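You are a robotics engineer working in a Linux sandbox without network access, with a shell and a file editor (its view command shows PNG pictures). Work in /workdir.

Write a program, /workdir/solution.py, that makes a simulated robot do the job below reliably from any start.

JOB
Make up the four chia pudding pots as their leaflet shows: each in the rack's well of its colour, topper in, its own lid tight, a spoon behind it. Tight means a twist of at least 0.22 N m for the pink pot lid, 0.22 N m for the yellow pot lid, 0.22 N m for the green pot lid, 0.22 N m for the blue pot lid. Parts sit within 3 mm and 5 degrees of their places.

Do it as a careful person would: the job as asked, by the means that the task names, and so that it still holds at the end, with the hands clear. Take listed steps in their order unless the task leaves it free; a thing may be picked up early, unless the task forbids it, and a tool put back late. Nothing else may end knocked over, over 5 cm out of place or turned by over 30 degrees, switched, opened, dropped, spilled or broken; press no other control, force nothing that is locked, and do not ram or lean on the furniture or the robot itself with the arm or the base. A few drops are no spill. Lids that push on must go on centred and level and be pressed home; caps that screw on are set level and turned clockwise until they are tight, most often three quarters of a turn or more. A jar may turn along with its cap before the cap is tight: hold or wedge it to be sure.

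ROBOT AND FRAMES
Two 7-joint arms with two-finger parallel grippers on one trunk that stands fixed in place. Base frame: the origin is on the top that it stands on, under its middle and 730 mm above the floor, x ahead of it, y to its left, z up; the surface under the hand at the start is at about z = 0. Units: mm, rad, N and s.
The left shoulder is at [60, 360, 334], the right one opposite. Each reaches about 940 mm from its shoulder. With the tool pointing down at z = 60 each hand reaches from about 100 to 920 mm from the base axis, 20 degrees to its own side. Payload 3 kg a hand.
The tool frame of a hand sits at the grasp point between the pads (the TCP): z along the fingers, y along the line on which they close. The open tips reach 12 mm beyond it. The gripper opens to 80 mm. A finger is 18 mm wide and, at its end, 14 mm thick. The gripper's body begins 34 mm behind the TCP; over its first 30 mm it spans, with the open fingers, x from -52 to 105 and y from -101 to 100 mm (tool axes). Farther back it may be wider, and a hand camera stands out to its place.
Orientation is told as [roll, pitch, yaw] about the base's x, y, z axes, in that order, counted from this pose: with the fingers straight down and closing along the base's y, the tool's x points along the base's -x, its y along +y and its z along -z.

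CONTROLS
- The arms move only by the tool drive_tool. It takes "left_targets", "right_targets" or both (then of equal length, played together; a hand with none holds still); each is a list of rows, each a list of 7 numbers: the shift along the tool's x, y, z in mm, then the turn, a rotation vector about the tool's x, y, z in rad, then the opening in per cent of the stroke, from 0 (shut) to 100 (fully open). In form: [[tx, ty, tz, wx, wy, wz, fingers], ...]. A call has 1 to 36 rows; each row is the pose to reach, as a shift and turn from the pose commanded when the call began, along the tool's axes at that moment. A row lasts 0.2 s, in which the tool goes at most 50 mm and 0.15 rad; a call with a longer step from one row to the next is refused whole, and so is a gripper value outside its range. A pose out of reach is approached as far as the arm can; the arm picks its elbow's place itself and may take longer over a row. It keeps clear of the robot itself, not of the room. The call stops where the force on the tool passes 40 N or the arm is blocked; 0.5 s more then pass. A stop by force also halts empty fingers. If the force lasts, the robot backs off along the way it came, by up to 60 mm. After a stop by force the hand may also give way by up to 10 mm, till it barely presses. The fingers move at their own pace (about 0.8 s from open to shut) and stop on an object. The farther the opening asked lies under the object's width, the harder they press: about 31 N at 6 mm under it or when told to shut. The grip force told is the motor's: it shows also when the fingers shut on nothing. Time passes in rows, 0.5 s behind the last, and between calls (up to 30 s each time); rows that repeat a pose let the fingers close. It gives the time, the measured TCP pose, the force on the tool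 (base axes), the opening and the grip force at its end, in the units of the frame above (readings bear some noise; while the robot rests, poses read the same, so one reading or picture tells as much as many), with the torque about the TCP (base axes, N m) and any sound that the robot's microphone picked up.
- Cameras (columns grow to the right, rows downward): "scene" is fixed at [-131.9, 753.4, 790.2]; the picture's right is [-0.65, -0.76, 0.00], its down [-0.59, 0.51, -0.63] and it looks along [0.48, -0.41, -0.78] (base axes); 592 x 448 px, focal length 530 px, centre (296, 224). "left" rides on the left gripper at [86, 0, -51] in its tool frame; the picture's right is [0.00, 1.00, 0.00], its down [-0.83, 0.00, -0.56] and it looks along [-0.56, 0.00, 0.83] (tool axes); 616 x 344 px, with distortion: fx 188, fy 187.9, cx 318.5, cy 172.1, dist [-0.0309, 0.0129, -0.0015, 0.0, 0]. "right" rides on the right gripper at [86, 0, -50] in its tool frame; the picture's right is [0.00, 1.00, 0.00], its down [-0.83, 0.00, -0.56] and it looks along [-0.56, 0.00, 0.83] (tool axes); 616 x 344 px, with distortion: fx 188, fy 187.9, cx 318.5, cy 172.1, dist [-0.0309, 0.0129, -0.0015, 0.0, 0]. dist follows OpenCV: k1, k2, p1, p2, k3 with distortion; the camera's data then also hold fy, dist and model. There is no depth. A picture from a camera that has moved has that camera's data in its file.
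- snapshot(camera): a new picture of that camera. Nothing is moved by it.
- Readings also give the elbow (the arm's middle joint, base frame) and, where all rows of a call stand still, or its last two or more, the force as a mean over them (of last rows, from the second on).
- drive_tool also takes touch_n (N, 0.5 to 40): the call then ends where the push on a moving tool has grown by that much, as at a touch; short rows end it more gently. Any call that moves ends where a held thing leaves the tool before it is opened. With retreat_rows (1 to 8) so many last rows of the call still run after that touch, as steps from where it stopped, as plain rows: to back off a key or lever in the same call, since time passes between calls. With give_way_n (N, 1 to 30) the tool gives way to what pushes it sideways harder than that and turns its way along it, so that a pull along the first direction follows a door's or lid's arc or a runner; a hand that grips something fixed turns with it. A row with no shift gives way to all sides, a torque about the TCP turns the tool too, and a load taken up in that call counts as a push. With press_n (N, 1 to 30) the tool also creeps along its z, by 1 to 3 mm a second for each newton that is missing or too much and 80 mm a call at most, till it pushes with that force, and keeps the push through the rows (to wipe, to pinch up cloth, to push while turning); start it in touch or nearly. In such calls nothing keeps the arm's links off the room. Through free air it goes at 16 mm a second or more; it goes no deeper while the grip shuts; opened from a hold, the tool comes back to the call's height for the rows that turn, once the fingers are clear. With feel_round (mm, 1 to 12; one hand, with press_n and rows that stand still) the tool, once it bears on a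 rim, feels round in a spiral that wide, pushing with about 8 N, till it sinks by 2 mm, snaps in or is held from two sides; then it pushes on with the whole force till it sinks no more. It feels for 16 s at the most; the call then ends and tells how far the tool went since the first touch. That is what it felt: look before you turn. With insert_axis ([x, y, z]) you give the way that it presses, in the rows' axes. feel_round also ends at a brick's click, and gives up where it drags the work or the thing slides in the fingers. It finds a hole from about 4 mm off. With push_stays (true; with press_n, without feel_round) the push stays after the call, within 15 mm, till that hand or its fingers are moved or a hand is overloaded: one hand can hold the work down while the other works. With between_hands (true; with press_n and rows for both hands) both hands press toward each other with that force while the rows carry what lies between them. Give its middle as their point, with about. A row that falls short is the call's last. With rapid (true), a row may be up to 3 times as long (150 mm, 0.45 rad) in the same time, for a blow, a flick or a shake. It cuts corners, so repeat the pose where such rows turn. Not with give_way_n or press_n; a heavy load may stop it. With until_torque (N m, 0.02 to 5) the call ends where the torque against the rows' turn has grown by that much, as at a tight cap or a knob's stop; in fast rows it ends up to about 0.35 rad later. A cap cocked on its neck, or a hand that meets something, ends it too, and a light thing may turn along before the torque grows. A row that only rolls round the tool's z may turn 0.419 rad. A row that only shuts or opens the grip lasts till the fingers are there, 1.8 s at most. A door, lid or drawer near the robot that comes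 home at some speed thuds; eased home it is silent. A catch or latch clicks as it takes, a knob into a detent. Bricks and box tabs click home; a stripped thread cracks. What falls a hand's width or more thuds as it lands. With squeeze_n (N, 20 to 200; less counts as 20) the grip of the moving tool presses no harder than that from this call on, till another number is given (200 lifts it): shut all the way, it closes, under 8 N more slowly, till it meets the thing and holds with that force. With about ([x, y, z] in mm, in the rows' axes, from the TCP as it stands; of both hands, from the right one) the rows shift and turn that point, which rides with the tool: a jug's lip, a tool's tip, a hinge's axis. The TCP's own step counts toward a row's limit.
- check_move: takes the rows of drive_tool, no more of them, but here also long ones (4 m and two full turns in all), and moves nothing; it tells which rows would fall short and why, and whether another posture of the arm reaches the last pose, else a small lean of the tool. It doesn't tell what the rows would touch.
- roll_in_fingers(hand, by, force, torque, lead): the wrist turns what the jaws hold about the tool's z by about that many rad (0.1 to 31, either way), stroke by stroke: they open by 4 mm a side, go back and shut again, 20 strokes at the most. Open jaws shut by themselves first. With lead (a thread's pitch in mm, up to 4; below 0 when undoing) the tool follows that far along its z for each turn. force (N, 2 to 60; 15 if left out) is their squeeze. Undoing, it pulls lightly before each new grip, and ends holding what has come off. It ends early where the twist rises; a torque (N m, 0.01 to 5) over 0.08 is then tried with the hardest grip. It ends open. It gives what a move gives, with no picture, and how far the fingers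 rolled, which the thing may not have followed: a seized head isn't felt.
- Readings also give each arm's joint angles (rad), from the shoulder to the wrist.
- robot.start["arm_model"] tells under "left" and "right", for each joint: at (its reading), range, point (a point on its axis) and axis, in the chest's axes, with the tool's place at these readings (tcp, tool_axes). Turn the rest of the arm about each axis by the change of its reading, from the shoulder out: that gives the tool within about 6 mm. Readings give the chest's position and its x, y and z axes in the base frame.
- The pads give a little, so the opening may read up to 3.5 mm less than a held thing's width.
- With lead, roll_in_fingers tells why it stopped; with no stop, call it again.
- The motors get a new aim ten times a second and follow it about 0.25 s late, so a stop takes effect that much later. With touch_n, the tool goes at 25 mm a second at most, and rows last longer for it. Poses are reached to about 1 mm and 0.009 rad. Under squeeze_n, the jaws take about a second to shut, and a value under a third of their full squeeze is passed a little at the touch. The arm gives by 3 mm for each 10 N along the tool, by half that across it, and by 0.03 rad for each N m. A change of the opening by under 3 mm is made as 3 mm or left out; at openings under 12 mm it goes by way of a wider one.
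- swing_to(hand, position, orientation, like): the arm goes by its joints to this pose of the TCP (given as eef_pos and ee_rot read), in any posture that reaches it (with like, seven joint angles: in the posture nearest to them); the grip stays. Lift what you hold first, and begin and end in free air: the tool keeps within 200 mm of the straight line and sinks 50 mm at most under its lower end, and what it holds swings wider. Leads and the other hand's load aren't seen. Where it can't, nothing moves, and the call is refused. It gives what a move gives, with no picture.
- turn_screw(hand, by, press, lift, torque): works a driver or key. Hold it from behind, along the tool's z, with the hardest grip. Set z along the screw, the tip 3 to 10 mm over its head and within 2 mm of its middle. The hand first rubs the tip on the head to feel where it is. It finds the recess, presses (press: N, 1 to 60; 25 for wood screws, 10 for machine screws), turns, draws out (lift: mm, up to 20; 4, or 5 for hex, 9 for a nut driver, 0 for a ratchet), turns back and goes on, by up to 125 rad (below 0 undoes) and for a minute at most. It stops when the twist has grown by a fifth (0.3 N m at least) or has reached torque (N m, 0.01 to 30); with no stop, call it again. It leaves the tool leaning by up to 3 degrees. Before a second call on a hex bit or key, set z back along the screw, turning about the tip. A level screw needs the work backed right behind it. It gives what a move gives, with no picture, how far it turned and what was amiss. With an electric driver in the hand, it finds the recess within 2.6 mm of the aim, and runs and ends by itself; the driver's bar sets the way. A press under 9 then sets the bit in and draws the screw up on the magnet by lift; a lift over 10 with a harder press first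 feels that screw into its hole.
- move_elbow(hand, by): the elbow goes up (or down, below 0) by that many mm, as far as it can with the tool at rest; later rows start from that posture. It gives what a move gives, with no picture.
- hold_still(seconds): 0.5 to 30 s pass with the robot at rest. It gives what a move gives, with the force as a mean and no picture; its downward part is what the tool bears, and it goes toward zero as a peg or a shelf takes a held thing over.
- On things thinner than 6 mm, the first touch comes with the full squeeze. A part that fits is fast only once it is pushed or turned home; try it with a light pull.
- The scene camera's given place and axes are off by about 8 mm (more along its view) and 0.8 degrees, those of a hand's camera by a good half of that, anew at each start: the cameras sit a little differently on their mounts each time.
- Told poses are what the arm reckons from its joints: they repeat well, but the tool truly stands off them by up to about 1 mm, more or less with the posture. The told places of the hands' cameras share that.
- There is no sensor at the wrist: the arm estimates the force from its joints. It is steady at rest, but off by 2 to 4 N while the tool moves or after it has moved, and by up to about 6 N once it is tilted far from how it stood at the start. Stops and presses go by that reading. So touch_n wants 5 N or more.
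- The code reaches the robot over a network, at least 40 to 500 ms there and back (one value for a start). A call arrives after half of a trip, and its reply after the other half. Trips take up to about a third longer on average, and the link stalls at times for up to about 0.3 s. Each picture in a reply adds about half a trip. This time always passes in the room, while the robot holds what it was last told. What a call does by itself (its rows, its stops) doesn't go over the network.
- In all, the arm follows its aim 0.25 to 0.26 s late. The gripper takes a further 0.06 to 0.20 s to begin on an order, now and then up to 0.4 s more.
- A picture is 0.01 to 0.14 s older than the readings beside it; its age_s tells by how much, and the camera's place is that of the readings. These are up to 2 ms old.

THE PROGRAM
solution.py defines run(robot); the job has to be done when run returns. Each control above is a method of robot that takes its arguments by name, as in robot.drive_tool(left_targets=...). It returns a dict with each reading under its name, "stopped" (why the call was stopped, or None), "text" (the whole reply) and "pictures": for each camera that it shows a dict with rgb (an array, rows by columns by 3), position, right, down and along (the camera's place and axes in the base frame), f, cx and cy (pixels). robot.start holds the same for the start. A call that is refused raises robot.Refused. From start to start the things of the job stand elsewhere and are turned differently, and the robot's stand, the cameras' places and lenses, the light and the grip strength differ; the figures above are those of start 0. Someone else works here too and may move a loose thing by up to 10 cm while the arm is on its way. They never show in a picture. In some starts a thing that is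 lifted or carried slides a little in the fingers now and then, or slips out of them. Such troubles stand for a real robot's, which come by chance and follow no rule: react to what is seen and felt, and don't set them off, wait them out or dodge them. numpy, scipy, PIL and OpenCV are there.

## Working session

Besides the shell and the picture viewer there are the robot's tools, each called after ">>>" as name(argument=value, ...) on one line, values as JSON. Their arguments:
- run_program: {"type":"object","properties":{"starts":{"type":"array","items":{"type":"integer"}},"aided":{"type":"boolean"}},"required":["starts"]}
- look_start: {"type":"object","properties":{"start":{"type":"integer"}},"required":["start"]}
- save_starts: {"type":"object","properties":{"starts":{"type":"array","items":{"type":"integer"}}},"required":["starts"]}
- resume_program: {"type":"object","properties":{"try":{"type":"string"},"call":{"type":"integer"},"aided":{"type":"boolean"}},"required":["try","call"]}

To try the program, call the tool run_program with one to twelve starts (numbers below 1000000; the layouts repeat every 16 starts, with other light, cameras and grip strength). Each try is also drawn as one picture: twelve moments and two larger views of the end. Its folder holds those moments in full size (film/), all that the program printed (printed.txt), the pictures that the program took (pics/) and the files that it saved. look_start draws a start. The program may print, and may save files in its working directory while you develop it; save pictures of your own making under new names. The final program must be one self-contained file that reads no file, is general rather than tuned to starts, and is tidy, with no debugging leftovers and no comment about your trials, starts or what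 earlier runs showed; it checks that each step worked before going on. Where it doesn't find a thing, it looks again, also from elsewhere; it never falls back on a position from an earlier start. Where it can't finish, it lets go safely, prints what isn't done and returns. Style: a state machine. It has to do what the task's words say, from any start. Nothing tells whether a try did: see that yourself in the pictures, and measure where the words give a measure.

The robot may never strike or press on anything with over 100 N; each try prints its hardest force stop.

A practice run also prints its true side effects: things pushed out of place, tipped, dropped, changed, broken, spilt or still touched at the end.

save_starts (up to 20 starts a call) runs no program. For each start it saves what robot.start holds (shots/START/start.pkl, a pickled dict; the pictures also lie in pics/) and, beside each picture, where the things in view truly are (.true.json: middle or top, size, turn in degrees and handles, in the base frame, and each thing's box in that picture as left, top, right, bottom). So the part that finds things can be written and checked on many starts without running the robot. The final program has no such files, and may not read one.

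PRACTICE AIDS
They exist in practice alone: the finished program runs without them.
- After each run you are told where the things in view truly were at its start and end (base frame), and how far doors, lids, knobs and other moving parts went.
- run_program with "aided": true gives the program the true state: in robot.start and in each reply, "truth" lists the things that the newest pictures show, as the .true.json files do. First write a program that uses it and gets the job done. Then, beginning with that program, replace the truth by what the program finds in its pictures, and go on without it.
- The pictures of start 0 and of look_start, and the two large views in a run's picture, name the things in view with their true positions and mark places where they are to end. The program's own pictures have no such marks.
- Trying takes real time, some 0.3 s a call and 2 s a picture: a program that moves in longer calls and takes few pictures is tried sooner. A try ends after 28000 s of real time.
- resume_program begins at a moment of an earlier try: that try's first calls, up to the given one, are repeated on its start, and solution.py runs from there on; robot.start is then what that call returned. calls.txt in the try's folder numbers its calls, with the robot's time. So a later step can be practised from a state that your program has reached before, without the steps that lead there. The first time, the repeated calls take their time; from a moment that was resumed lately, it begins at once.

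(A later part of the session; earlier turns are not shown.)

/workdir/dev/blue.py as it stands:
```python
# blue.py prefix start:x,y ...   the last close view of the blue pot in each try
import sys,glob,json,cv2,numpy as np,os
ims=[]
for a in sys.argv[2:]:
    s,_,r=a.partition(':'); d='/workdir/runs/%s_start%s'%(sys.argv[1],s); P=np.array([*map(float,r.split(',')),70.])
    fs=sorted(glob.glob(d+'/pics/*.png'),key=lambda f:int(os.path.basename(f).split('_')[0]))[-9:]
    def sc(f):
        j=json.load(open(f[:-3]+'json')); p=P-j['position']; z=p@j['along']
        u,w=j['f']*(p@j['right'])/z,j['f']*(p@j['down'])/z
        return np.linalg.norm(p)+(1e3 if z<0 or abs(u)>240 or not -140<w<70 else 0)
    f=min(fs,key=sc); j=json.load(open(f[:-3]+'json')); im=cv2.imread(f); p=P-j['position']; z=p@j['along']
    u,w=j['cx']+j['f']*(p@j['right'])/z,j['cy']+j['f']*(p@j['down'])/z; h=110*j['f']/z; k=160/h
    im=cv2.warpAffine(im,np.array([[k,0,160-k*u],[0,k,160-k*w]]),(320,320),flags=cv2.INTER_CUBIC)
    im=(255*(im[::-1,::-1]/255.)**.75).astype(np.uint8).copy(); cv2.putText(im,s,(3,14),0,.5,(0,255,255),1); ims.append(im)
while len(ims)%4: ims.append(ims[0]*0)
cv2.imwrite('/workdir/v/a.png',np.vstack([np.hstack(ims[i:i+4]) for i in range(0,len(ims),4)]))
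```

>>> run_program(starts=[1189,1190,1191,1192,1193,1194,1195,1196,1197,1198,1199,1200])

```text
start 1189: the program ran to its end; ended at 1442 s after 755 calls; force stops 0; side effects: none; picture: runs/118_start1189/film.png
truly, at the start (base frame, mm): white pot rack middle [323.0, 50.0, 20.0], turned -90.0 degrees; pink pudding pot middle [360.0, -259.0, 39.0], turned -105.0 degrees; bamboo spoon middle [467.0, 124.0, 20.0], turned 83.0 degrees; yellow pudding pot middle [494.0, 216.0, 39.0], turned -113.0 degrees; granola topper middle [186.0, 226.0, 13.0], turned -123.0 degrees; bamboo spoon middle [461.0, 79.0, 20.0], turned 83.0 degrees; green pudding pot middle [347.0, 357.0, 39.0], turned -94.0 degrees; strawberry topper middle [325.0, 285.0, 13.0], turned -90.0 degrees; bamboo spoon middle [456.0, 33.0, 20.0], turned 83.0 degrees; blue pudding pot middle [424.0, -115.0, 39.0], turned -67.0 degrees; granola topper middle [330.0, -174.0, 13.0], turned -86.0 degrees; bamboo spoon middle [450.0, -13.0, 20.0], turned 83.0 degrees; pink pot lid middle [233.0, 368.0, 14.0], turned -80.0 degrees; yellow pot lid middle [219.0, -96.0, 14.0], turned -97.0 degrees; green pot lid middle [552.0, -267.0, 14.0], turned -115.0 degrees; blue pot lid middle [487.0, 322.0, 14.0], turned -61.0 degrees
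truly, at the end (base frame, mm): white pot rack middle [327.0, 49.0, 20.0], turned -90.0 degrees; pink pudding pot middle [312.0, 179.0, 45.0], turned 101.0 degrees; strawberry topper middle [312.0, 7.0, 84.0], turned 146.0 degrees; bamboo spoon middle [367.0, -80.0, 66.0], turned 90.0 degrees; yellow pudding pot middle [312.0, 93.0, 45.0], turned -155.0 degrees; granola topper middle [312.0, -81.0, 84.0], turned 140.0 degrees; bamboo spoon middle [367.0, 6.0, 66.0], turned 90.0 degrees; green pudding pot middle [312.0, 7.0, 45.0], turned -9.0 degrees; strawberry topper middle [312.0, 179.0, 84.0], turned -175.0 degrees; bamboo spoon middle [367.0, 92.0, 66.0], turned 90.0 degrees; blue pudding pot middle [312.0, -81.0, 45.0], turned -154.0 degrees; granola topper middle [311.0, 92.0, 84.0], turned 172.0 degrees; bamboo spoon middle [367.0, 177.0, 66.0], turned 90.0 degrees; pink pot lid middle [312.0, 179.0, 86.0], turned 38.0 degrees; yellow pot lid middle [312.0, 93.0, 86.0], turned 83.0 degrees; green pot lid middle [312.0, 7.0, 86.0], turned 142.0 degrees
topper in the blue pot: the fingers closed to 0 mm instead of on the granola topper
All four pots are made up.

start 1190: the program ran to its end; ended at 1546 s after 807 calls; force stops 0; side effects: none; picture: runs/118_start1190/film.png
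truly, at the start (base frame, mm): white pot rack middle [314.0, 152.0, 20.0], turned -91.0 degrees; pink pudding pot middle [346.0, -154.0, 39.0], turned -79.0 degrees; bamboo spoon middle [473.0, 203.0, 20.0], turned 88.0 degrees; yellow pudding pot middle [491.0, 304.0, 39.0], turned -74.0 degrees; granola topper middle [181.0, 267.0, 13.0], turned -94.0 degrees; bamboo spoon middle [471.0, 157.0, 20.0], turned 88.0 degrees; green pudding pot middle [393.0, 454.0, 39.0], turned -62.0 degrees; strawberry topper middle [313.0, 402.0, 13.0], turned -90.0 degrees; bamboo spoon middle [469.0, 111.0, 20.0], turned 88.0 degrees; blue pudding pot middle [501.0, -45.0, 39.0], turned -92.0 degrees; granola topper middle [330.0, -73.0, 13.0], turned -92.0 degrees; bamboo spoon middle [467.0, 65.0, 20.0], turned 88.0 degrees; pink pot lid middle [212.0, 469.0, 14.0], turned -92.0 degrees; green pot lid middle [477.0, -153.0, 14.0], turned -85.0 degrees; blue pot lid middle [483.0, 406.0, 14.0], turned -104.0 degrees; silver pole middle [413.0, -260.0, 80.0], turned -90.0 degrees
truly, at the end (base frame, mm): white pot rack middle [316.0, 150.0, 20.0], turned -92.0 degrees; pink pudding pot middle [305.0, 280.0, 45.0], turned 88.0 degrees; strawberry topper middle [300.0, 108.0, 84.0], turned -17.0 degrees; bamboo spoon middle [355.0, 106.0, 66.0], turned 89.0 degrees; yellow pudding pot middle [303.0, 194.0, 45.0], turned -62.0 degrees; granola topper middle [299.0, 21.0, 84.0], turned 156.0 degrees; bamboo spoon middle [357.0, 191.0, 66.0], turned 89.0 degrees; green pudding pot middle [300.0, 108.0, 45.0], turned 131.0 degrees; strawberry topper middle [305.0, 280.0, 84.0], turned 117.0 degrees; bamboo spoon middle [353.0, 20.0, 66.0], turned 89.0 degrees; blue pudding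 pot middle [298.0, 21.0, 45.0], turned 120.0 degrees; granola topper middle [302.0, 194.0, 84.0], turned -120.0 degrees; bamboo spoon middle [360.0, 279.0, 66.0], turned 89.0 degrees; pink pot lid middle [305.0, 280.0, 86.0], turned -22.0 degrees; yellow pot lid middle [303.0, 194.0, 86.0], turned 33.0 degrees; green pot lid middle [300.0, 108.0, 86.0], turned 110.0 degrees
All four pots are made up.

start 1191: the program ran to its end; ended at 1494 s after 822 calls; force stops 0; side effects: none; picture: runs/118_start1191/film.png
truly, at the start (base frame, mm): white pot rack middle [273.0, 100.0, 20.0], turned -90.0 degrees; pink pudding pot middle [271.0, -204.0, 39.0], turned -111.0 degrees; strawberry topper middle [89.0, -203.0, 13.0], turned -65.0 degrees; bamboo spoon middle [421.0, 191.0, 20.0], turned 87.0 degrees; yellow pudding pot middle [407.0, 286.0, 39.0], turned -120.0 degrees; granola topper middle [72.0, 212.0, 13.0], turned -61.0 degrees; bamboo spoon middle [419.0, 145.0, 20.0], turned 87.0 degrees; green pudding pot middle [306.0, 407.0, 39.0], turned -61.0 degrees; strawberry topper middle [165.0, 243.0, 13.0], turned -76.0 degrees; bamboo spoon middle [416.0, 99.0, 20.0], turned 87.0 degrees; blue pudding pot middle [436.0, -60.0, 39.0], turned -120.0 degrees; granola topper middle [313.0, -120.0, 13.0], turned -86.0 degrees; bamboo spoon middle [414.0, 53.0, 20.0], turned 87.0 degrees; pink pot lid middle [180.0, 381.0, 14.0], turned -90.0 degrees; yellow pot lid middle [106.0, -8.0, 14.0], turned -90.0 degrees; green pot lid middle [473.0, -194.0, 14.0], turned -71.0 degrees
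truly, at the end (base frame, mm): white pot rack middle [275.0, 99.0, 20.0], turned -91.0 degrees; pink pudding pot middle [262.0, 229.0, 45.0], turned -1.0 degrees; strawberry topper middle [261.0, 56.0, 84.0], turned -180.0 degrees; bamboo spoon middle [315.0, -30.0, 66.0], turned 89.0 degrees; yellow pudding pot middle [261.0, 143.0, 45.0], turned 105.0 degrees; granola topper middle [260.0, -30.0, 84.0], turned -165.0 degrees; bamboo spoon middle [315.0, 56.0, 66.0], turned 90.0 degrees; green pudding pot middle [260.0, 57.0, 45.0], turned 125.0 degrees; strawberry topper middle [262.0, 229.0, 84.0], turned 73.0 degrees; bamboo spoon middle [317.0, 228.0, 66.0], turned 89.0 degrees; blue pudding pot middle [260.0, -30.0, 45.0], turned 106.0 degrees; granola topper middle [261.0, 142.0, 84.0], turned 178.0 degrees; bamboo spoon middle [316.0, 142.0, 66.0], turned 90.0 degrees; pink pot lid middle [262.0, 229.0, 86.0], turned -28.0 degrees; yellow pot lid middle [261.0, 143.0, 86.0], turned 157.0 degrees; green pot lid middle [260.0, 57.0, 86.0], turned 128.0 degrees
All four pots are made up.

start 1192: the program ran to its end; ended at 1628 s after 826 calls; force stops 0; side effects: none; picture: runs/118_start1192/film.png
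truly, at the start (base frame, mm): white pot rack middle [323.0, 250.0, 20.0], turned -90.0 degrees; pink pudding pot middle [333.0, -55.0, 39.0], turned -93.0 degrees; strawberry topper middle [139.0, -22.0, 13.0], turned -114.0 degrees; bamboo spoon middle [464.0, 313.0, 20.0], turned 89.0 degrees; yellow pudding pot middle [499.0, 389.0, 39.0], turned -93.0 degrees; granola topper middle [209.0, 349.0, 13.0], turned -27.0 degrees; bamboo spoon middle [463.0, 267.0, 20.0], turned 89.0 degrees; green pudding pot middle [427.0, 444.0, 39.0], turned -93.0 degrees; strawberry topper middle [343.0, 480.0, 13.0], turned -103.0 degrees; bamboo spoon middle [463.0, 221.0, 20.0], turned 89.0 degrees; blue pudding pot middle [453.0, 60.0, 39.0], turned -117.0 degrees; granola topper middle [365.0, 27.0, 13.0], turned -86.0 degrees; bamboo spoon middle [462.0, 175.0, 20.0], turned 89.0 degrees; pink pot lid middle [99.0, 513.0, 14.0], turned 67.0 degrees; yellow pot lid middle [195.0, 131.0, 14.0], turned -103.0 degrees; green pot lid middle [548.0, -56.0, 14.0], turned -83.0 degrees
truly, at the end (base frame, mm): white pot rack middle [326.0, 252.0, 20.0], turned -90.0 degrees; pink pudding pot middle [312.0, 381.0, 45.0], turned 84.0 degrees; strawberry topper middle [310.0, 209.0, 84.0], turned 97.0 degrees; bamboo spoon middle [367.0, 381.0, 66.0], turned 90.0 degrees; yellow pudding pot middle [312.0, 295.0, 45.0], turned -75.0 degrees; granola topper middle [312.0, 123.0, 84.0], turned -1.0 degrees; bamboo spoon middle [367.0, 295.0, 66.0], turned 90.0 degrees; green pudding pot middle [311.0, 210.0, 45.0], turned 122.0 degrees; strawberry topper middle [312.0, 381.0, 84.0], turned 103.0 degrees; bamboo spoon middle [366.0, 209.0, 66.0], turned 90.0 degrees; blue pudding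 pot middle [311.0, 123.0, 45.0], turned 119.0 degrees; granola topper middle [311.0, 295.0, 84.0], turned 177.0 degrees; bamboo spoon middle [366.0, 123.0, 66.0], turned 90.0 degrees; pink pot lid middle [312.0, 381.0, 86.0], turned 176.0 degrees; yellow pot lid middle [312.0, 295.0, 86.0], turned 122.0 degrees; green pot lid middle [311.0, 210.0, 86.0], turned -47.0 degrees
green lid on: the fingers closed to 0 mm instead of on the green lid
All four pots are made up.

start 1193: the program ran to its end; ended at 1553 s after 814 calls; force stops 1, the hardest at 40 N; side effects: none; picture: runs/118_start1193/film.png
truly, at the start (base frame, mm): white pot rack middle [323.0, 350.0, 20.0], turned -90.0 degrees; pink pudding pot middle [393.0, 56.0, 39.0], turned -93.0 degrees; strawberry topper middle [95.0, 103.0, 13.0], turned -115.0 degrees; bamboo spoon middle [467.0, 410.0, 20.0], turned 90.0 degrees; yellow pudding pot middle [473.0, 572.0, 39.0], turned -122.0 degrees; granola topper middle [161.0, 510.0, 13.0], turned -113.0 degrees; bamboo spoon middle [467.0, 364.0, 20.0], turned 90.0 degrees; green pudding pot middle [327.0, 662.0, 39.0], turned -92.0 degrees; strawberry topper middle [321.0, 572.0, 13.0], turned -73.0 degrees; bamboo spoon middle [467.0, 318.0, 20.0], turned 90.0 degrees; blue pudding pot middle [492.0, 148.0, 39.0], turned -75.0 degrees; granola topper middle [332.0, 136.0, 13.0], turned -86.0 degrees; bamboo spoon middle [467.0, 272.0, 20.0], turned 90.0 degrees; pink pot lid middle [177.0, 628.0, 14.0], turned 97.0 degrees; green pot lid middle [555.0, 43.0, 14.0], turned -69.0 degrees; blue pot lid middle [482.0, 669.0, 14.0], turned -71.0 degrees
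truly, at the end (base frame, mm): white pot rack middle [325.0, 350.0, 20.0], turned -90.0 degrees; pink pudding pot middle [309.0, 479.0, 45.0], turned -116.0 degrees; strawberry topper middle [310.0, 307.0, 84.0], turned 107.0 degrees; bamboo spoon middle [364.0, 479.0, 66.0], turned 91.0 degrees; yellow pudding pot middle [310.0, 393.0, 45.0], turned 49.0 degrees; granola topper middle [311.0, 220.0, 84.0], turned -36.0 degrees; bamboo spoon middle [365.0, 393.0, 66.0], turned 90.0 degrees; green pudding pot middle [310.0, 307.0, 45.0], turned 50.0 degrees; strawberry topper middle [309.0, 479.0, 84.0], turned 134.0 degrees; bamboo spoon middle [366.0, 220.0, 66.0], turned 90.0 degrees; blue pudding pot middle [311.0, 220.0, 45.0], turned 41.0 degrees; granola topper middle [310.0, 393.0, 84.0], turned -114.0 degrees; bamboo spoon middle [365.0, 307.0, 66.0], turned 90.0 degrees; pink pot lid middle [309.0, 479.0, 86.0], turned -153.0 degrees; yellow pot lid middle [310.0, 393.0, 86.0], turned 132.0 degrees; green pot lid middle [310.0, 307.0, 86.0], turned 167.0 degrees
All four pots are made up.

start 1194: the program ran to its end; ended at 1632 s after 939 calls; force stops 0; side effects: none; picture: runs/118_start1194/film.png
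truly, at the start (base frame, mm): white pot rack middle [323.0, 350.0, 20.0], turned -90.0 degrees; pink pudding pot middle [345.0, 40.0, 39.0], turned -95.0 degrees; strawberry topper middle [141.0, 47.0, 13.0], turned 139.0 degrees; bamboo spoon middle [468.0, 425.0, 20.0], turned 86.0 degrees; yellow pudding pot middle [500.0, 568.0, 39.0], turned -99.0 degrees; granola topper middle [174.0, 485.0, 13.0], turned -77.0 degrees; bamboo spoon middle [465.0, 379.0, 20.0], turned 86.0 degrees; green pudding pot middle [365.0, 651.0, 39.0], turned -70.0 degrees; strawberry topper middle [232.0, 578.0, 13.0], turned -88.0 degrees; bamboo spoon middle [463.0, 334.0, 20.0], turned 86.0 degrees; blue pudding pot middle [462.0, 134.0, 39.0], turned -60.0 degrees; granola topper middle [361.0, 118.0, 13.0], turned -88.0 degrees; bamboo spoon middle [460.0, 288.0, 20.0], turned 86.0 degrees; yellow pot lid middle [127.0, 205.0, 14.0], turned -118.0 degrees; green pot lid middle [554.0, 29.0, 14.0], turned -93.0 degrees; blue pot lid middle [468.0, 659.0, 14.0], turned 104.0 degrees
truly, at the end (base frame, mm): white pot rack middle [325.0, 349.0, 20.0], turned -90.0 degrees; pink pudding pot middle [310.0, 479.0, 45.0], turned -83.0 degrees; strawberry topper middle [309.0, 306.0, 84.0], turned -17.0 degrees; bamboo spoon middle [365.0, 307.0, 66.0], turned 90.0 degrees; yellow pudding pot middle [310.0, 393.0, 45.0], turned -75.0 degrees; granola topper middle [310.0, 221.0, 84.0], turned 38.0 degrees; bamboo spoon middle [365.0, 393.0, 66.0], turned 90.0 degrees; strawberry topper middle [310.0, 479.0, 84.0], turned 124.0 degrees; bamboo spoon middle [364.0, 220.0, 66.0], turned 90.0 degrees; granola topper middle [310.0, 392.0, 84.0], turned -155.0 degrees; bamboo spoon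 middle [366.0, 478.0, 66.0], turned 90.0 degrees; pink pot lid middle [310.0, 479.0, 86.0], turned -20.0 degrees; yellow pot lid middle [310.0, 393.0, 86.0], turned 47.0 degrees; green pot lid middle [309.0, 307.0, 86.0], turned 93.0 degrees; blue pot lid middle [309.0, 221.0, 86.0], turned -69.0 degrees; grey spoon comb middle [448.0, 357.0, 10.0], turned -94.0 degrees
blue lid on: the hand cannot bring the blue lid to its place
All four pots are made up.

start 1195: the program ran to its end; ended at 1329 s after 715 calls; force stops 0; side effects: none; picture: runs/118_start1195/film.png
truly, at the start (base frame, mm): white pot rack middle [323.0, 50.0, 20.0], turned -90.0 degrees; pink pudding pot middle [399.0, -269.0, 39.0], turned -103.0 degrees; strawberry topper middle [299.0, -242.0, 13.0], turned -85.0 degrees; bamboo spoon middle [452.0, 131.0, 20.0], turned 91.0 degrees; yellow pudding pot middle [483.0, 208.0, 39.0], turned -77.0 degrees; granola topper middle [214.0, 127.0, 13.0], turned -107.0 degrees; bamboo spoon middle [453.0, 85.0, 20.0], turned 91.0 degrees; green pudding pot middle [306.0, 354.0, 39.0], turned 125.0 degrees; strawberry topper middle [370.0, 268.0, 13.0], turned -77.0 degrees; bamboo spoon middle [454.0, 39.0, 20.0], turned 91.0 degrees; blue pudding pot middle [441.0, -111.0, 39.0], turned -83.0 degrees; granola topper middle [336.0, -167.0, 13.0], turned -87.0 degrees; bamboo spoon middle [454.0, -7.0, 20.0], turned 91.0 degrees; pink pot lid middle [180.0, 259.0, 14.0], turned 25.0 degrees; yellow pot lid middle [185.0, -93.0, 14.0], turned -70.0 degrees; green pot lid middle [482.0, -194.0, 14.0], turned -88.0 degrees
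truly, at the end (base frame, mm): white pot rack middle [325.0, 50.0, 20.0], turned -90.0 degrees; pink pudding pot middle [311.0, 178.0, 45.0], turned 94.0 degrees; strawberry topper middle [310.0, 7.0, 84.0], turned 57.0 degrees; bamboo spoon middle [366.0, 93.0, 66.0], turned 90.0 degrees; yellow pudding pot middle [310.0, 94.0, 45.0], turned -180.0 degrees; granola topper middle [310.0, -80.0, 84.0], turned 102.0 degrees; bamboo spoon middle [366.0, 178.0, 66.0], turned 90.0 degrees; green pudding pot middle [310.0, 8.0, 45.0], turned -32.0 degrees; strawberry topper middle [311.0, 179.0, 84.0], turned -140.0 degrees; bamboo spoon middle [365.0, 7.0, 66.0], turned 90.0 degrees; blue pudding pot middle [310.0, -79.0, 45.0], turned 146.0 degrees; granola topper middle [309.0, 93.0, 84.0], turned -131.0 degrees; bamboo spoon middle [365.0, -80.0, 66.0], turned 90.0 degrees; pink pot lid middle [311.0, 178.0, 86.0], turned -155.0 degrees; yellow pot lid middle [310.0, 94.0, 86.0], turned 89.0 degrees; green pot lid middle [310.0, 8.0, 86.0], turned 106.0 degrees
All four pots are made up.

start 1196: the program ran to its end; ended at 1461 s after 730 calls; force stops 0; side effects: none; picture: runs/118_start1196/film.png
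truly, at the start (base frame, mm): white pot rack middle [336.0, 51.0, 20.0], turned -90.0 degrees; pink pudding pot middle [381.0, -257.0, 39.0], turned -86.0 degrees; strawberry topper middle [133.0, -224.0, 13.0], turned -61.0 degrees; bamboo spoon middle [471.0, 119.0, 20.0], turned 90.0 degrees; yellow pudding pot middle [483.0, 253.0, 39.0], turned -95.0 degrees; granola topper middle [184.0, 194.0, 13.0], turned -105.0 degrees; bamboo spoon middle [471.0, 73.0, 20.0], turned 90.0 degrees; green pudding pot middle [347.0, 352.0, 39.0], turned -102.0 degrees; strawberry topper middle [329.0, 271.0, 13.0], turned -79.0 degrees; bamboo spoon middle [471.0, 27.0, 20.0], turned 90.0 degrees; blue pudding pot middle [462.0, -135.0, 39.0], turned -97.0 degrees; granola topper middle [319.0, -165.0, 13.0], turned -95.0 degrees; bamboo spoon middle [471.0, -19.0, 20.0], turned 90.0 degrees; pink pot lid middle [193.0, 352.0, 14.0], turned -54.0 degrees; yellow pot lid middle [206.0, -96.0, 14.0], turned 174.0 degrees; green pot lid middle [504.0, -256.0, 14.0], turned -96.0 degrees
truly, at the end (base frame, mm): white pot rack middle [339.0, 51.0, 20.0], turned -91.0 degrees; pink pudding pot middle [327.0, 180.0, 45.0], turned 96.0 degrees; strawberry topper middle [323.0, 9.0, 84.0], turned 169.0 degrees; bamboo spoon middle [380.0, 94.0, 66.0], turned 89.0 degrees; yellow pudding pot middle [325.0, 96.0, 45.0], turned 169.0 degrees; granola topper middle [323.0, -77.0, 84.0], turned -132.0 degrees; bamboo spoon middle [381.0, 180.0, 66.0], turned 89.0 degrees; green pudding pot middle [323.0, 9.0, 45.0], turned -32.0 degrees; strawberry topper middle [326.0, 180.0, 84.0], turned -157.0 degrees; bamboo spoon middle [379.0, 7.0, 66.0], turned 89.0 degrees; blue pudding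 pot middle [323.0, -77.0, 45.0], turned 175.0 degrees; granola topper middle [324.0, 95.0, 84.0], turned 59.0 degrees; bamboo spoon middle [378.0, -78.0, 66.0], turned 90.0 degrees; pink pot lid middle [327.0, 180.0, 86.0], turned 139.0 degrees; yellow pot lid middle [325.0, 96.0, 86.0], turned -70.0 degrees; green pot lid middle [323.0, 9.0, 86.0], turned 28.0 degrees
All four pots are made up.

start 1197: the program ran to its end; ended at 1678 s after 817 calls; force stops 0; side effects: none; picture: runs/118_start1197/film.png
truly, at the start (base frame, mm): white pot rack middle [334.0, 347.0, 20.0], turned -90.0 degrees; pink pudding pot middle [330.0, 36.0, 39.0], turned -97.0 degrees; bamboo spoon middle [471.0, 419.0, 20.0], turned 90.0 degrees; yellow pudding pot middle [457.0, 559.0, 39.0], turned -106.0 degrees; granola topper middle [114.0, 486.0, 13.0], turned -91.0 degrees; bamboo spoon middle [471.0, 373.0, 20.0], turned 90.0 degrees; green pudding pot middle [366.0, 673.0, 39.0], turned -68.0 degrees; strawberry topper middle [363.0, 576.0, 13.0], turned 120.0 degrees; bamboo spoon middle [471.0, 327.0, 20.0], turned 90.0 degrees; blue pudding pot middle [488.0, 185.0, 39.0], turned -116.0 degrees; granola topper middle [397.0, 117.0, 13.0], turned -175.0 degrees; bamboo spoon middle [471.0, 281.0, 20.0], turned 90.0 degrees; pink pot lid middle [218.0, 541.0, 14.0], turned -28.0 degrees; yellow pot lid middle [185.0, 162.0, 14.0], turned -79.0 degrees; green pot lid middle [498.0, 11.0, 14.0], turned 98.0 degrees; blue pot lid middle [544.0, 618.0, 14.0], turned -95.0 degrees
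truly, at the end (base frame, mm): white pot rack middle [338.0, 346.0, 20.0], turned -91.0 degrees; pink pudding pot middle [325.0, 476.0, 45.0], turned 135.0 degrees; strawberry topper middle [323.0, 304.0, 84.0], turned 129.0 degrees; bamboo spoon middle [380.0, 388.0, 66.0], turned 89.0 degrees; yellow pudding pot middle [324.0, 390.0, 45.0], turned -8.0 degrees; granola topper middle [322.0, 218.0, 84.0], turned 52.0 degrees; bamboo spoon middle [381.0, 473.0, 66.0], turned 89.0 degrees; green pudding pot middle [323.0, 304.0, 45.0], turned 64.0 degrees; strawberry topper middle [325.0, 476.0, 84.0], turned -5.0 degrees; bamboo spoon middle [378.0, 302.0, 66.0], turned 89.0 degrees; blue pudding pot middle [321.0, 218.0, 45.0], turned -65.0 degrees; granola topper middle [323.0, 390.0, 84.0], turned 62.0 degrees; bamboo spoon middle [376.0, 217.0, 66.0], turned 90.0 degrees; pink pot lid middle [325.0, 476.0, 86.0], turned 88.0 degrees; yellow pot lid middle [324.0, 390.0, 86.0], turned 121.0 degrees; green pot lid middle [323.0, 304.0, 86.0], turned -149.0 degrees
pink pot in its well: the left arm was stopped on its way (stopped in row 4 (left hand): the held thing left the tool; the commanded pose is now the measured one)
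All four pots are made up.

start 1198: the program ran to its end; ended at 1672 s after 869 calls; force stops 0; side effects: none; picture: runs/118_start1198/film.png
truly, at the start (base frame, mm): white pot rack middle [323.0, 350.0, 20.0], turned -90.0 degrees; pink pudding pot middle [331.0, 32.0, 39.0], turned -91.0 degrees; bamboo spoon middle [456.0, 421.0, 20.0], turned 91.0 degrees; yellow pudding pot middle [465.0, 571.0, 39.0], turned -64.0 degrees; granola topper middle [180.0, 489.0, 13.0], turned -67.0 degrees; bamboo spoon middle [457.0, 375.0, 20.0], turned 91.0 degrees; green pudding pot middle [368.0, 661.0, 39.0], turned -68.0 degrees; strawberry topper middle [209.0, 572.0, 13.0], turned -88.0 degrees; bamboo spoon middle [458.0, 329.0, 20.0], turned 91.0 degrees; blue pudding pot middle [457.0, 195.0, 39.0], turned -102.0 degrees; granola topper middle [330.0, 110.0, 13.0], turned -73.0 degrees; bamboo spoon middle [459.0, 283.0, 20.0], turned 91.0 degrees; pink pot lid middle [141.0, 664.0, 14.0], turned -64.0 degrees; yellow pot lid middle [137.0, 176.0, 14.0], turned -104.0 degrees; green pot lid middle [524.0, 76.0, 14.0], turned -30.0 degrees; blue pot lid middle [486.0, 658.0, 14.0], turned -76.0 degrees
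truly, at the end (base frame, mm): white pot rack middle [326.0, 352.0, 20.0], turned -90.0 degrees; pink pudding pot middle [313.0, 482.0, 45.0], turned -15.0 degrees; strawberry topper middle [313.0, 483.0, 84.0], turned 95.0 degrees; bamboo spoon middle [367.0, 395.0, 66.0], turned 90.0 degrees; yellow pudding pot middle [312.0, 396.0, 45.0], turned 150.0 degrees; granola topper middle [311.0, 224.0, 84.0], turned 136.0 degrees; bamboo spoon middle [368.0, 481.0, 66.0], turned 90.0 degrees; green pudding pot middle [311.0, 310.0, 45.0], turned 85.0 degrees; strawberry topper middle [312.0, 310.0, 84.0], turned 74.0 degrees; bamboo spoon middle [367.0, 310.0, 66.0], turned 90.0 degrees; blue pudding pot middle [311.0, 224.0, 45.0], turned 112.0 degrees; granola topper middle [312.0, 396.0, 84.0], turned -131.0 degrees; bamboo spoon middle [366.0, 224.0, 66.0], turned 90.0 degrees; pink pot lid middle [313.0, 482.0, 86.0], turned -94.0 degrees; yellow pot lid middle [312.0, 396.0, 86.0], turned 73.0 degrees; green pot lid middle [311.0, 310.0, 86.0], turned 173.0 degrees
green lid tight: the green lid has not come down tight
All four pots are made up.

start 1199: the program ran to its end; ended at 1446 s after 784 calls; force stops 0; side effects: none; picture: runs/118_start1199/film.png
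truly, at the start (base frame, mm): white pot rack middle [300.0, 50.0, 20.0], turned -89.0 degrees; pink pudding pot middle [325.0, -255.0, 39.0], turned -90.0 degrees; strawberry topper middle [177.0, -263.0, 13.0], turned 40.0 degrees; bamboo spoon middle [463.0, 152.0, 20.0], turned 77.0 degrees; yellow pudding pot middle [415.0, 266.0, 39.0], turned -102.0 degrees; granola topper middle [134.0, 144.0, 13.0], turned -55.0 degrees; bamboo spoon middle [453.0, 107.0, 20.0], turned 77.0 degrees; green pudding pot middle [324.0, 363.0, 39.0], turned -69.0 degrees; strawberry topper middle [327.0, 276.0, 13.0], turned -109.0 degrees; bamboo spoon middle [442.0, 62.0, 20.0], turned 77.0 degrees; blue pudding pot middle [443.0, -121.0, 39.0], turned -94.0 degrees; granola topper middle [343.0, -172.0, 13.0], turned 108.0 degrees; bamboo spoon middle [432.0, 17.0, 20.0], turned 77.0 degrees; pink pot lid middle [220.0, 345.0, 14.0], turned -96.0 degrees; yellow pot lid middle [185.0, -146.0, 14.0], turned -118.0 degrees; green pot lid middle [505.0, -279.0, 14.0], turned -67.0 degrees
truly, at the end (base frame, mm): white pot rack middle [301.0, 51.0, 20.0], turned -90.0 degrees; pink pudding pot middle [286.0, 180.0, 45.0], turned 123.0 degrees; strawberry topper middle [287.0, 8.0, 84.0], turned -69.0 degrees; bamboo spoon middle [342.0, 8.0, 66.0], turned 90.0 degrees; yellow pudding pot middle [286.0, 95.0, 45.0], turned 149.0 degrees; granola topper middle [287.0, -79.0, 84.0], turned -153.0 degrees; bamboo spoon middle [342.0, -77.0, 66.0], turned 91.0 degrees; green pudding pot middle [287.0, 9.0, 45.0], turned 123.0 degrees; strawberry topper middle [286.0, 180.0, 84.0], turned 174.0 degrees; bamboo spoon middle [342.0, 95.0, 66.0], turned 91.0 degrees; blue pudding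 pot middle [287.0, -79.0, 45.0], turned 138.0 degrees; granola topper middle [286.0, 95.0, 84.0], turned 38.0 degrees; bamboo spoon middle [341.0, 181.0, 66.0], turned 90.0 degrees; pink pot lid middle [286.0, 180.0, 86.0], turned 19.0 degrees; yellow pot lid middle [286.0, 95.0, 86.0], turned 21.0 degrees; green pot lid middle [287.0, 9.0, 86.0], turned 158.0 degrees
topper in the green pot: the fingers closed to 0 mm instead of on the strawberry topper
All four pots are made up.

start 1200: the program ran to its end; ended at 1466 s after 783 calls; force stops 1, the hardest at 40 N; side effects: none; picture: runs/118_start1200/film.png
truly, at the start (base frame, mm): white pot rack middle [323.0, 250.0, 20.0], turned -90.0 degrees; pink pudding pot middle [370.0, -64.0, 39.0], turned -104.0 degrees; strawberry topper middle [281.0, -59.0, 13.0], turned 85.0 degrees; bamboo spoon middle [470.0, 319.0, 20.0], turned 90.0 degrees; yellow pudding pot middle [441.0, 415.0, 39.0], turned -78.0 degrees; granola topper middle [213.0, 480.0, 13.0], turned -117.0 degrees; bamboo spoon middle [470.0, 273.0, 20.0], turned 90.0 degrees; green pudding pot middle [310.0, 547.0, 39.0], turned 106.0 degrees; strawberry topper middle [345.0, 470.0, 13.0], turned -93.0 degrees; bamboo spoon middle [471.0, 227.0, 20.0], turned 90.0 degrees; blue pudding pot middle [429.0, 97.0, 39.0], turned -107.0 degrees; granola topper middle [323.0, 11.0, 13.0], turned -89.0 degrees; bamboo spoon middle [471.0, 181.0, 20.0], turned 90.0 degrees; pink pot lid middle [100.0, 505.0, 14.0], turned -139.0 degrees; yellow pot lid middle [153.0, 148.0, 14.0], turned -113.0 degrees; green pot lid middle [506.0, -87.0, 14.0], turned 72.0 degrees
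truly, at the end (base frame, mm): white pot rack middle [326.0, 249.0, 20.0], turned -91.0 degrees; pink pudding pot middle [315.0, 379.0, 45.0], turned 33.0 degrees; strawberry topper middle [311.0, 207.0, 84.0], turned -134.0 degrees; bamboo spoon middle [370.0, 378.0, 66.0], turned 89.0 degrees; yellow pudding pot middle [313.0, 293.0, 45.0], turned 126.0 degrees; granola topper middle [308.0, 120.0, 84.0], turned 52.0 degrees; bamboo spoon middle [367.0, 292.0, 66.0], turned 89.0 degrees; green pudding pot middle [310.0, 207.0, 45.0], turned -72.0 degrees; strawberry topper middle [315.0, 380.0, 84.0], turned 94.0 degrees; bamboo spoon middle [365.0, 205.0, 66.0], turned 89.0 degrees; blue pudding pot middle [308.0, 120.0, 45.0], turned 152.0 degrees; granola topper middle [313.0, 293.0, 84.0], turned -156.0 degrees; bamboo spoon middle [363.0, 119.0, 66.0], turned 89.0 degrees; pink pot lid middle [315.0, 379.0, 86.0], turned -30.0 degrees; yellow pot lid middle [313.0, 293.0, 86.0], turned -7.0 degrees; green pot lid middle [310.0, 207.0, 86.0], turned -163.0 degrees
yellow lid on: the fingers closed to 0 mm instead of on the yellow lid
All four pots are made up.
```

```bash
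cd /workdir; md5sum solution.py; for d in $(ls -d runs/118_*); do echo "-- $d"; cat $d/printed.txt; done
```

```text
c27c9f35d9b705c0b249fdc14a680975  solution.py
-- runs/118_start1189
topper in the blue pot: the fingers closed to 0 mm instead of on the granola topper
All four pots are made up.
-- runs/118_start1190
All four pots are made up.
-- runs/118_start1191
All four pots are made up.
-- runs/118_start1192
green lid on: the fingers closed to 0 mm instead of on the green lid
All four pots are made up.
-- runs/118_start1193
All four pots are made up.
-- runs/118_start1194
blue lid on: the hand cannot bring the blue lid to its place
All four pots are made up.
-- runs/118_start1195
All four pots are made up.
-- runs/118_start1196
All four pots are made up.
-- runs/118_start1197
pink pot in its well: the left arm was stopped on its way (stopped in row 4 (left hand): the held thing left the tool; the commanded pose is now the measured one)
All four pots are made up.
-- runs/118_start1198
green lid tight: the green lid has not come down tight
All four pots are made up.
-- runs/118_start1199
topper in the green pot: the fingers closed to 0 mm instead of on the strawberry topper
All four pots are made up.
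-- runs/118_start1200
yellow lid on: the fingers closed to 0 mm instead of on the yellow lid
All four pots are made up.
```

```bash
cd /workdir && python3 dev/blue.py 118 1189:312,-81 1190:298,21 1191:260,-30 1192:311,123 1193:311,220 1194:309,221 1195:310,-79 1196:323,-77 1197:321,218 1198:311,224 1199:287,-79 1200:308,120; cmp solution.py runs/118_start1200/solution.py && echo same-as-tried; grep -n -i "open(\|pickle\|truth\|trial\|debug\|start [0-9]\|earlier run\|TODO" solution.py; grep -n "print(" solution.py; grep -n "^import\|^from" solution.py; cp -r src src_v118
```

```text
same-as-tried
315:            print(f"Going another way: {trouble}")
1790:                print(f"{self.step.text if self.step else 'Looking round'}: {trouble}")
2359:        print("Not done: " + "; ".join(left) if left else "All four pots are made up.")
6:import copy
7:import math
8:from dataclasses import dataclass, replace
9:from enum import Enum, auto
10:from functools import lru_cache
11:from itertools import islice, product
13:import cv2
14:import numpy as np
15:from scipy import ndimage
16:from scipy.spatial import Delaunay
17:from scipy.spatial.transform import Rotation
```

View /workdir/v/a.png

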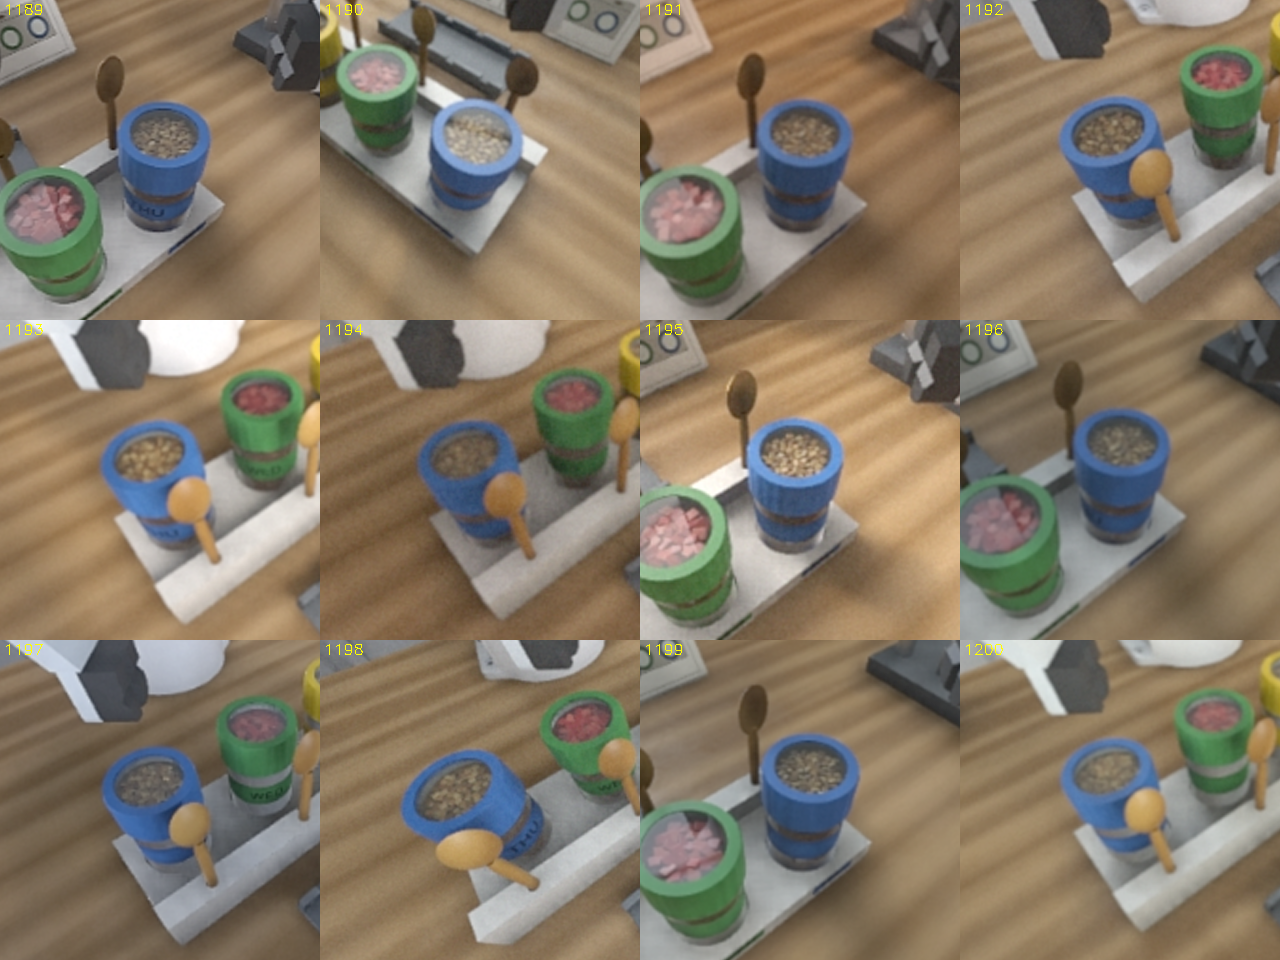

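View /workdir/runs/118_start1198/film.png

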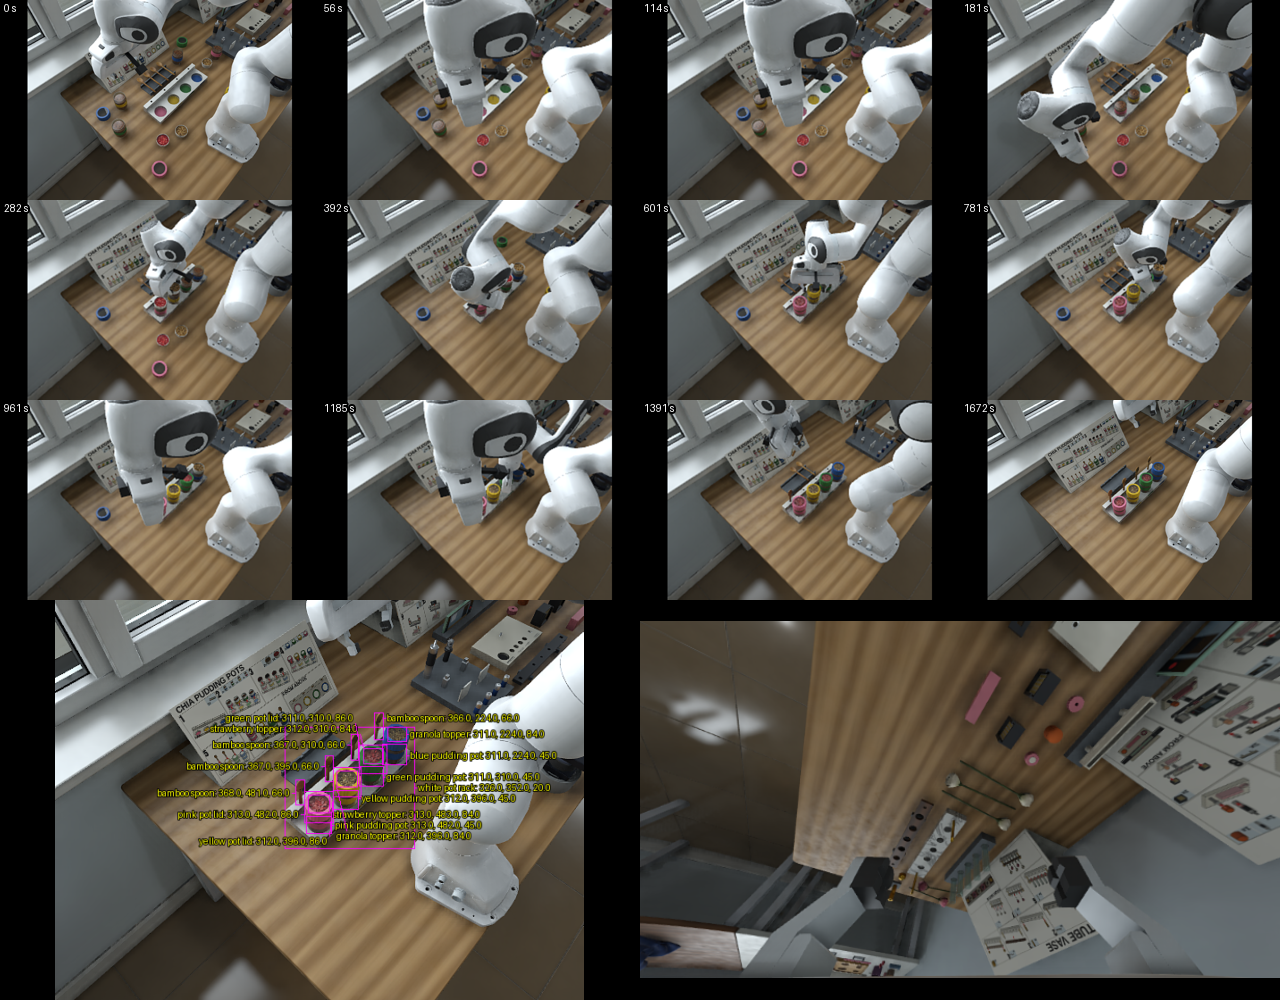

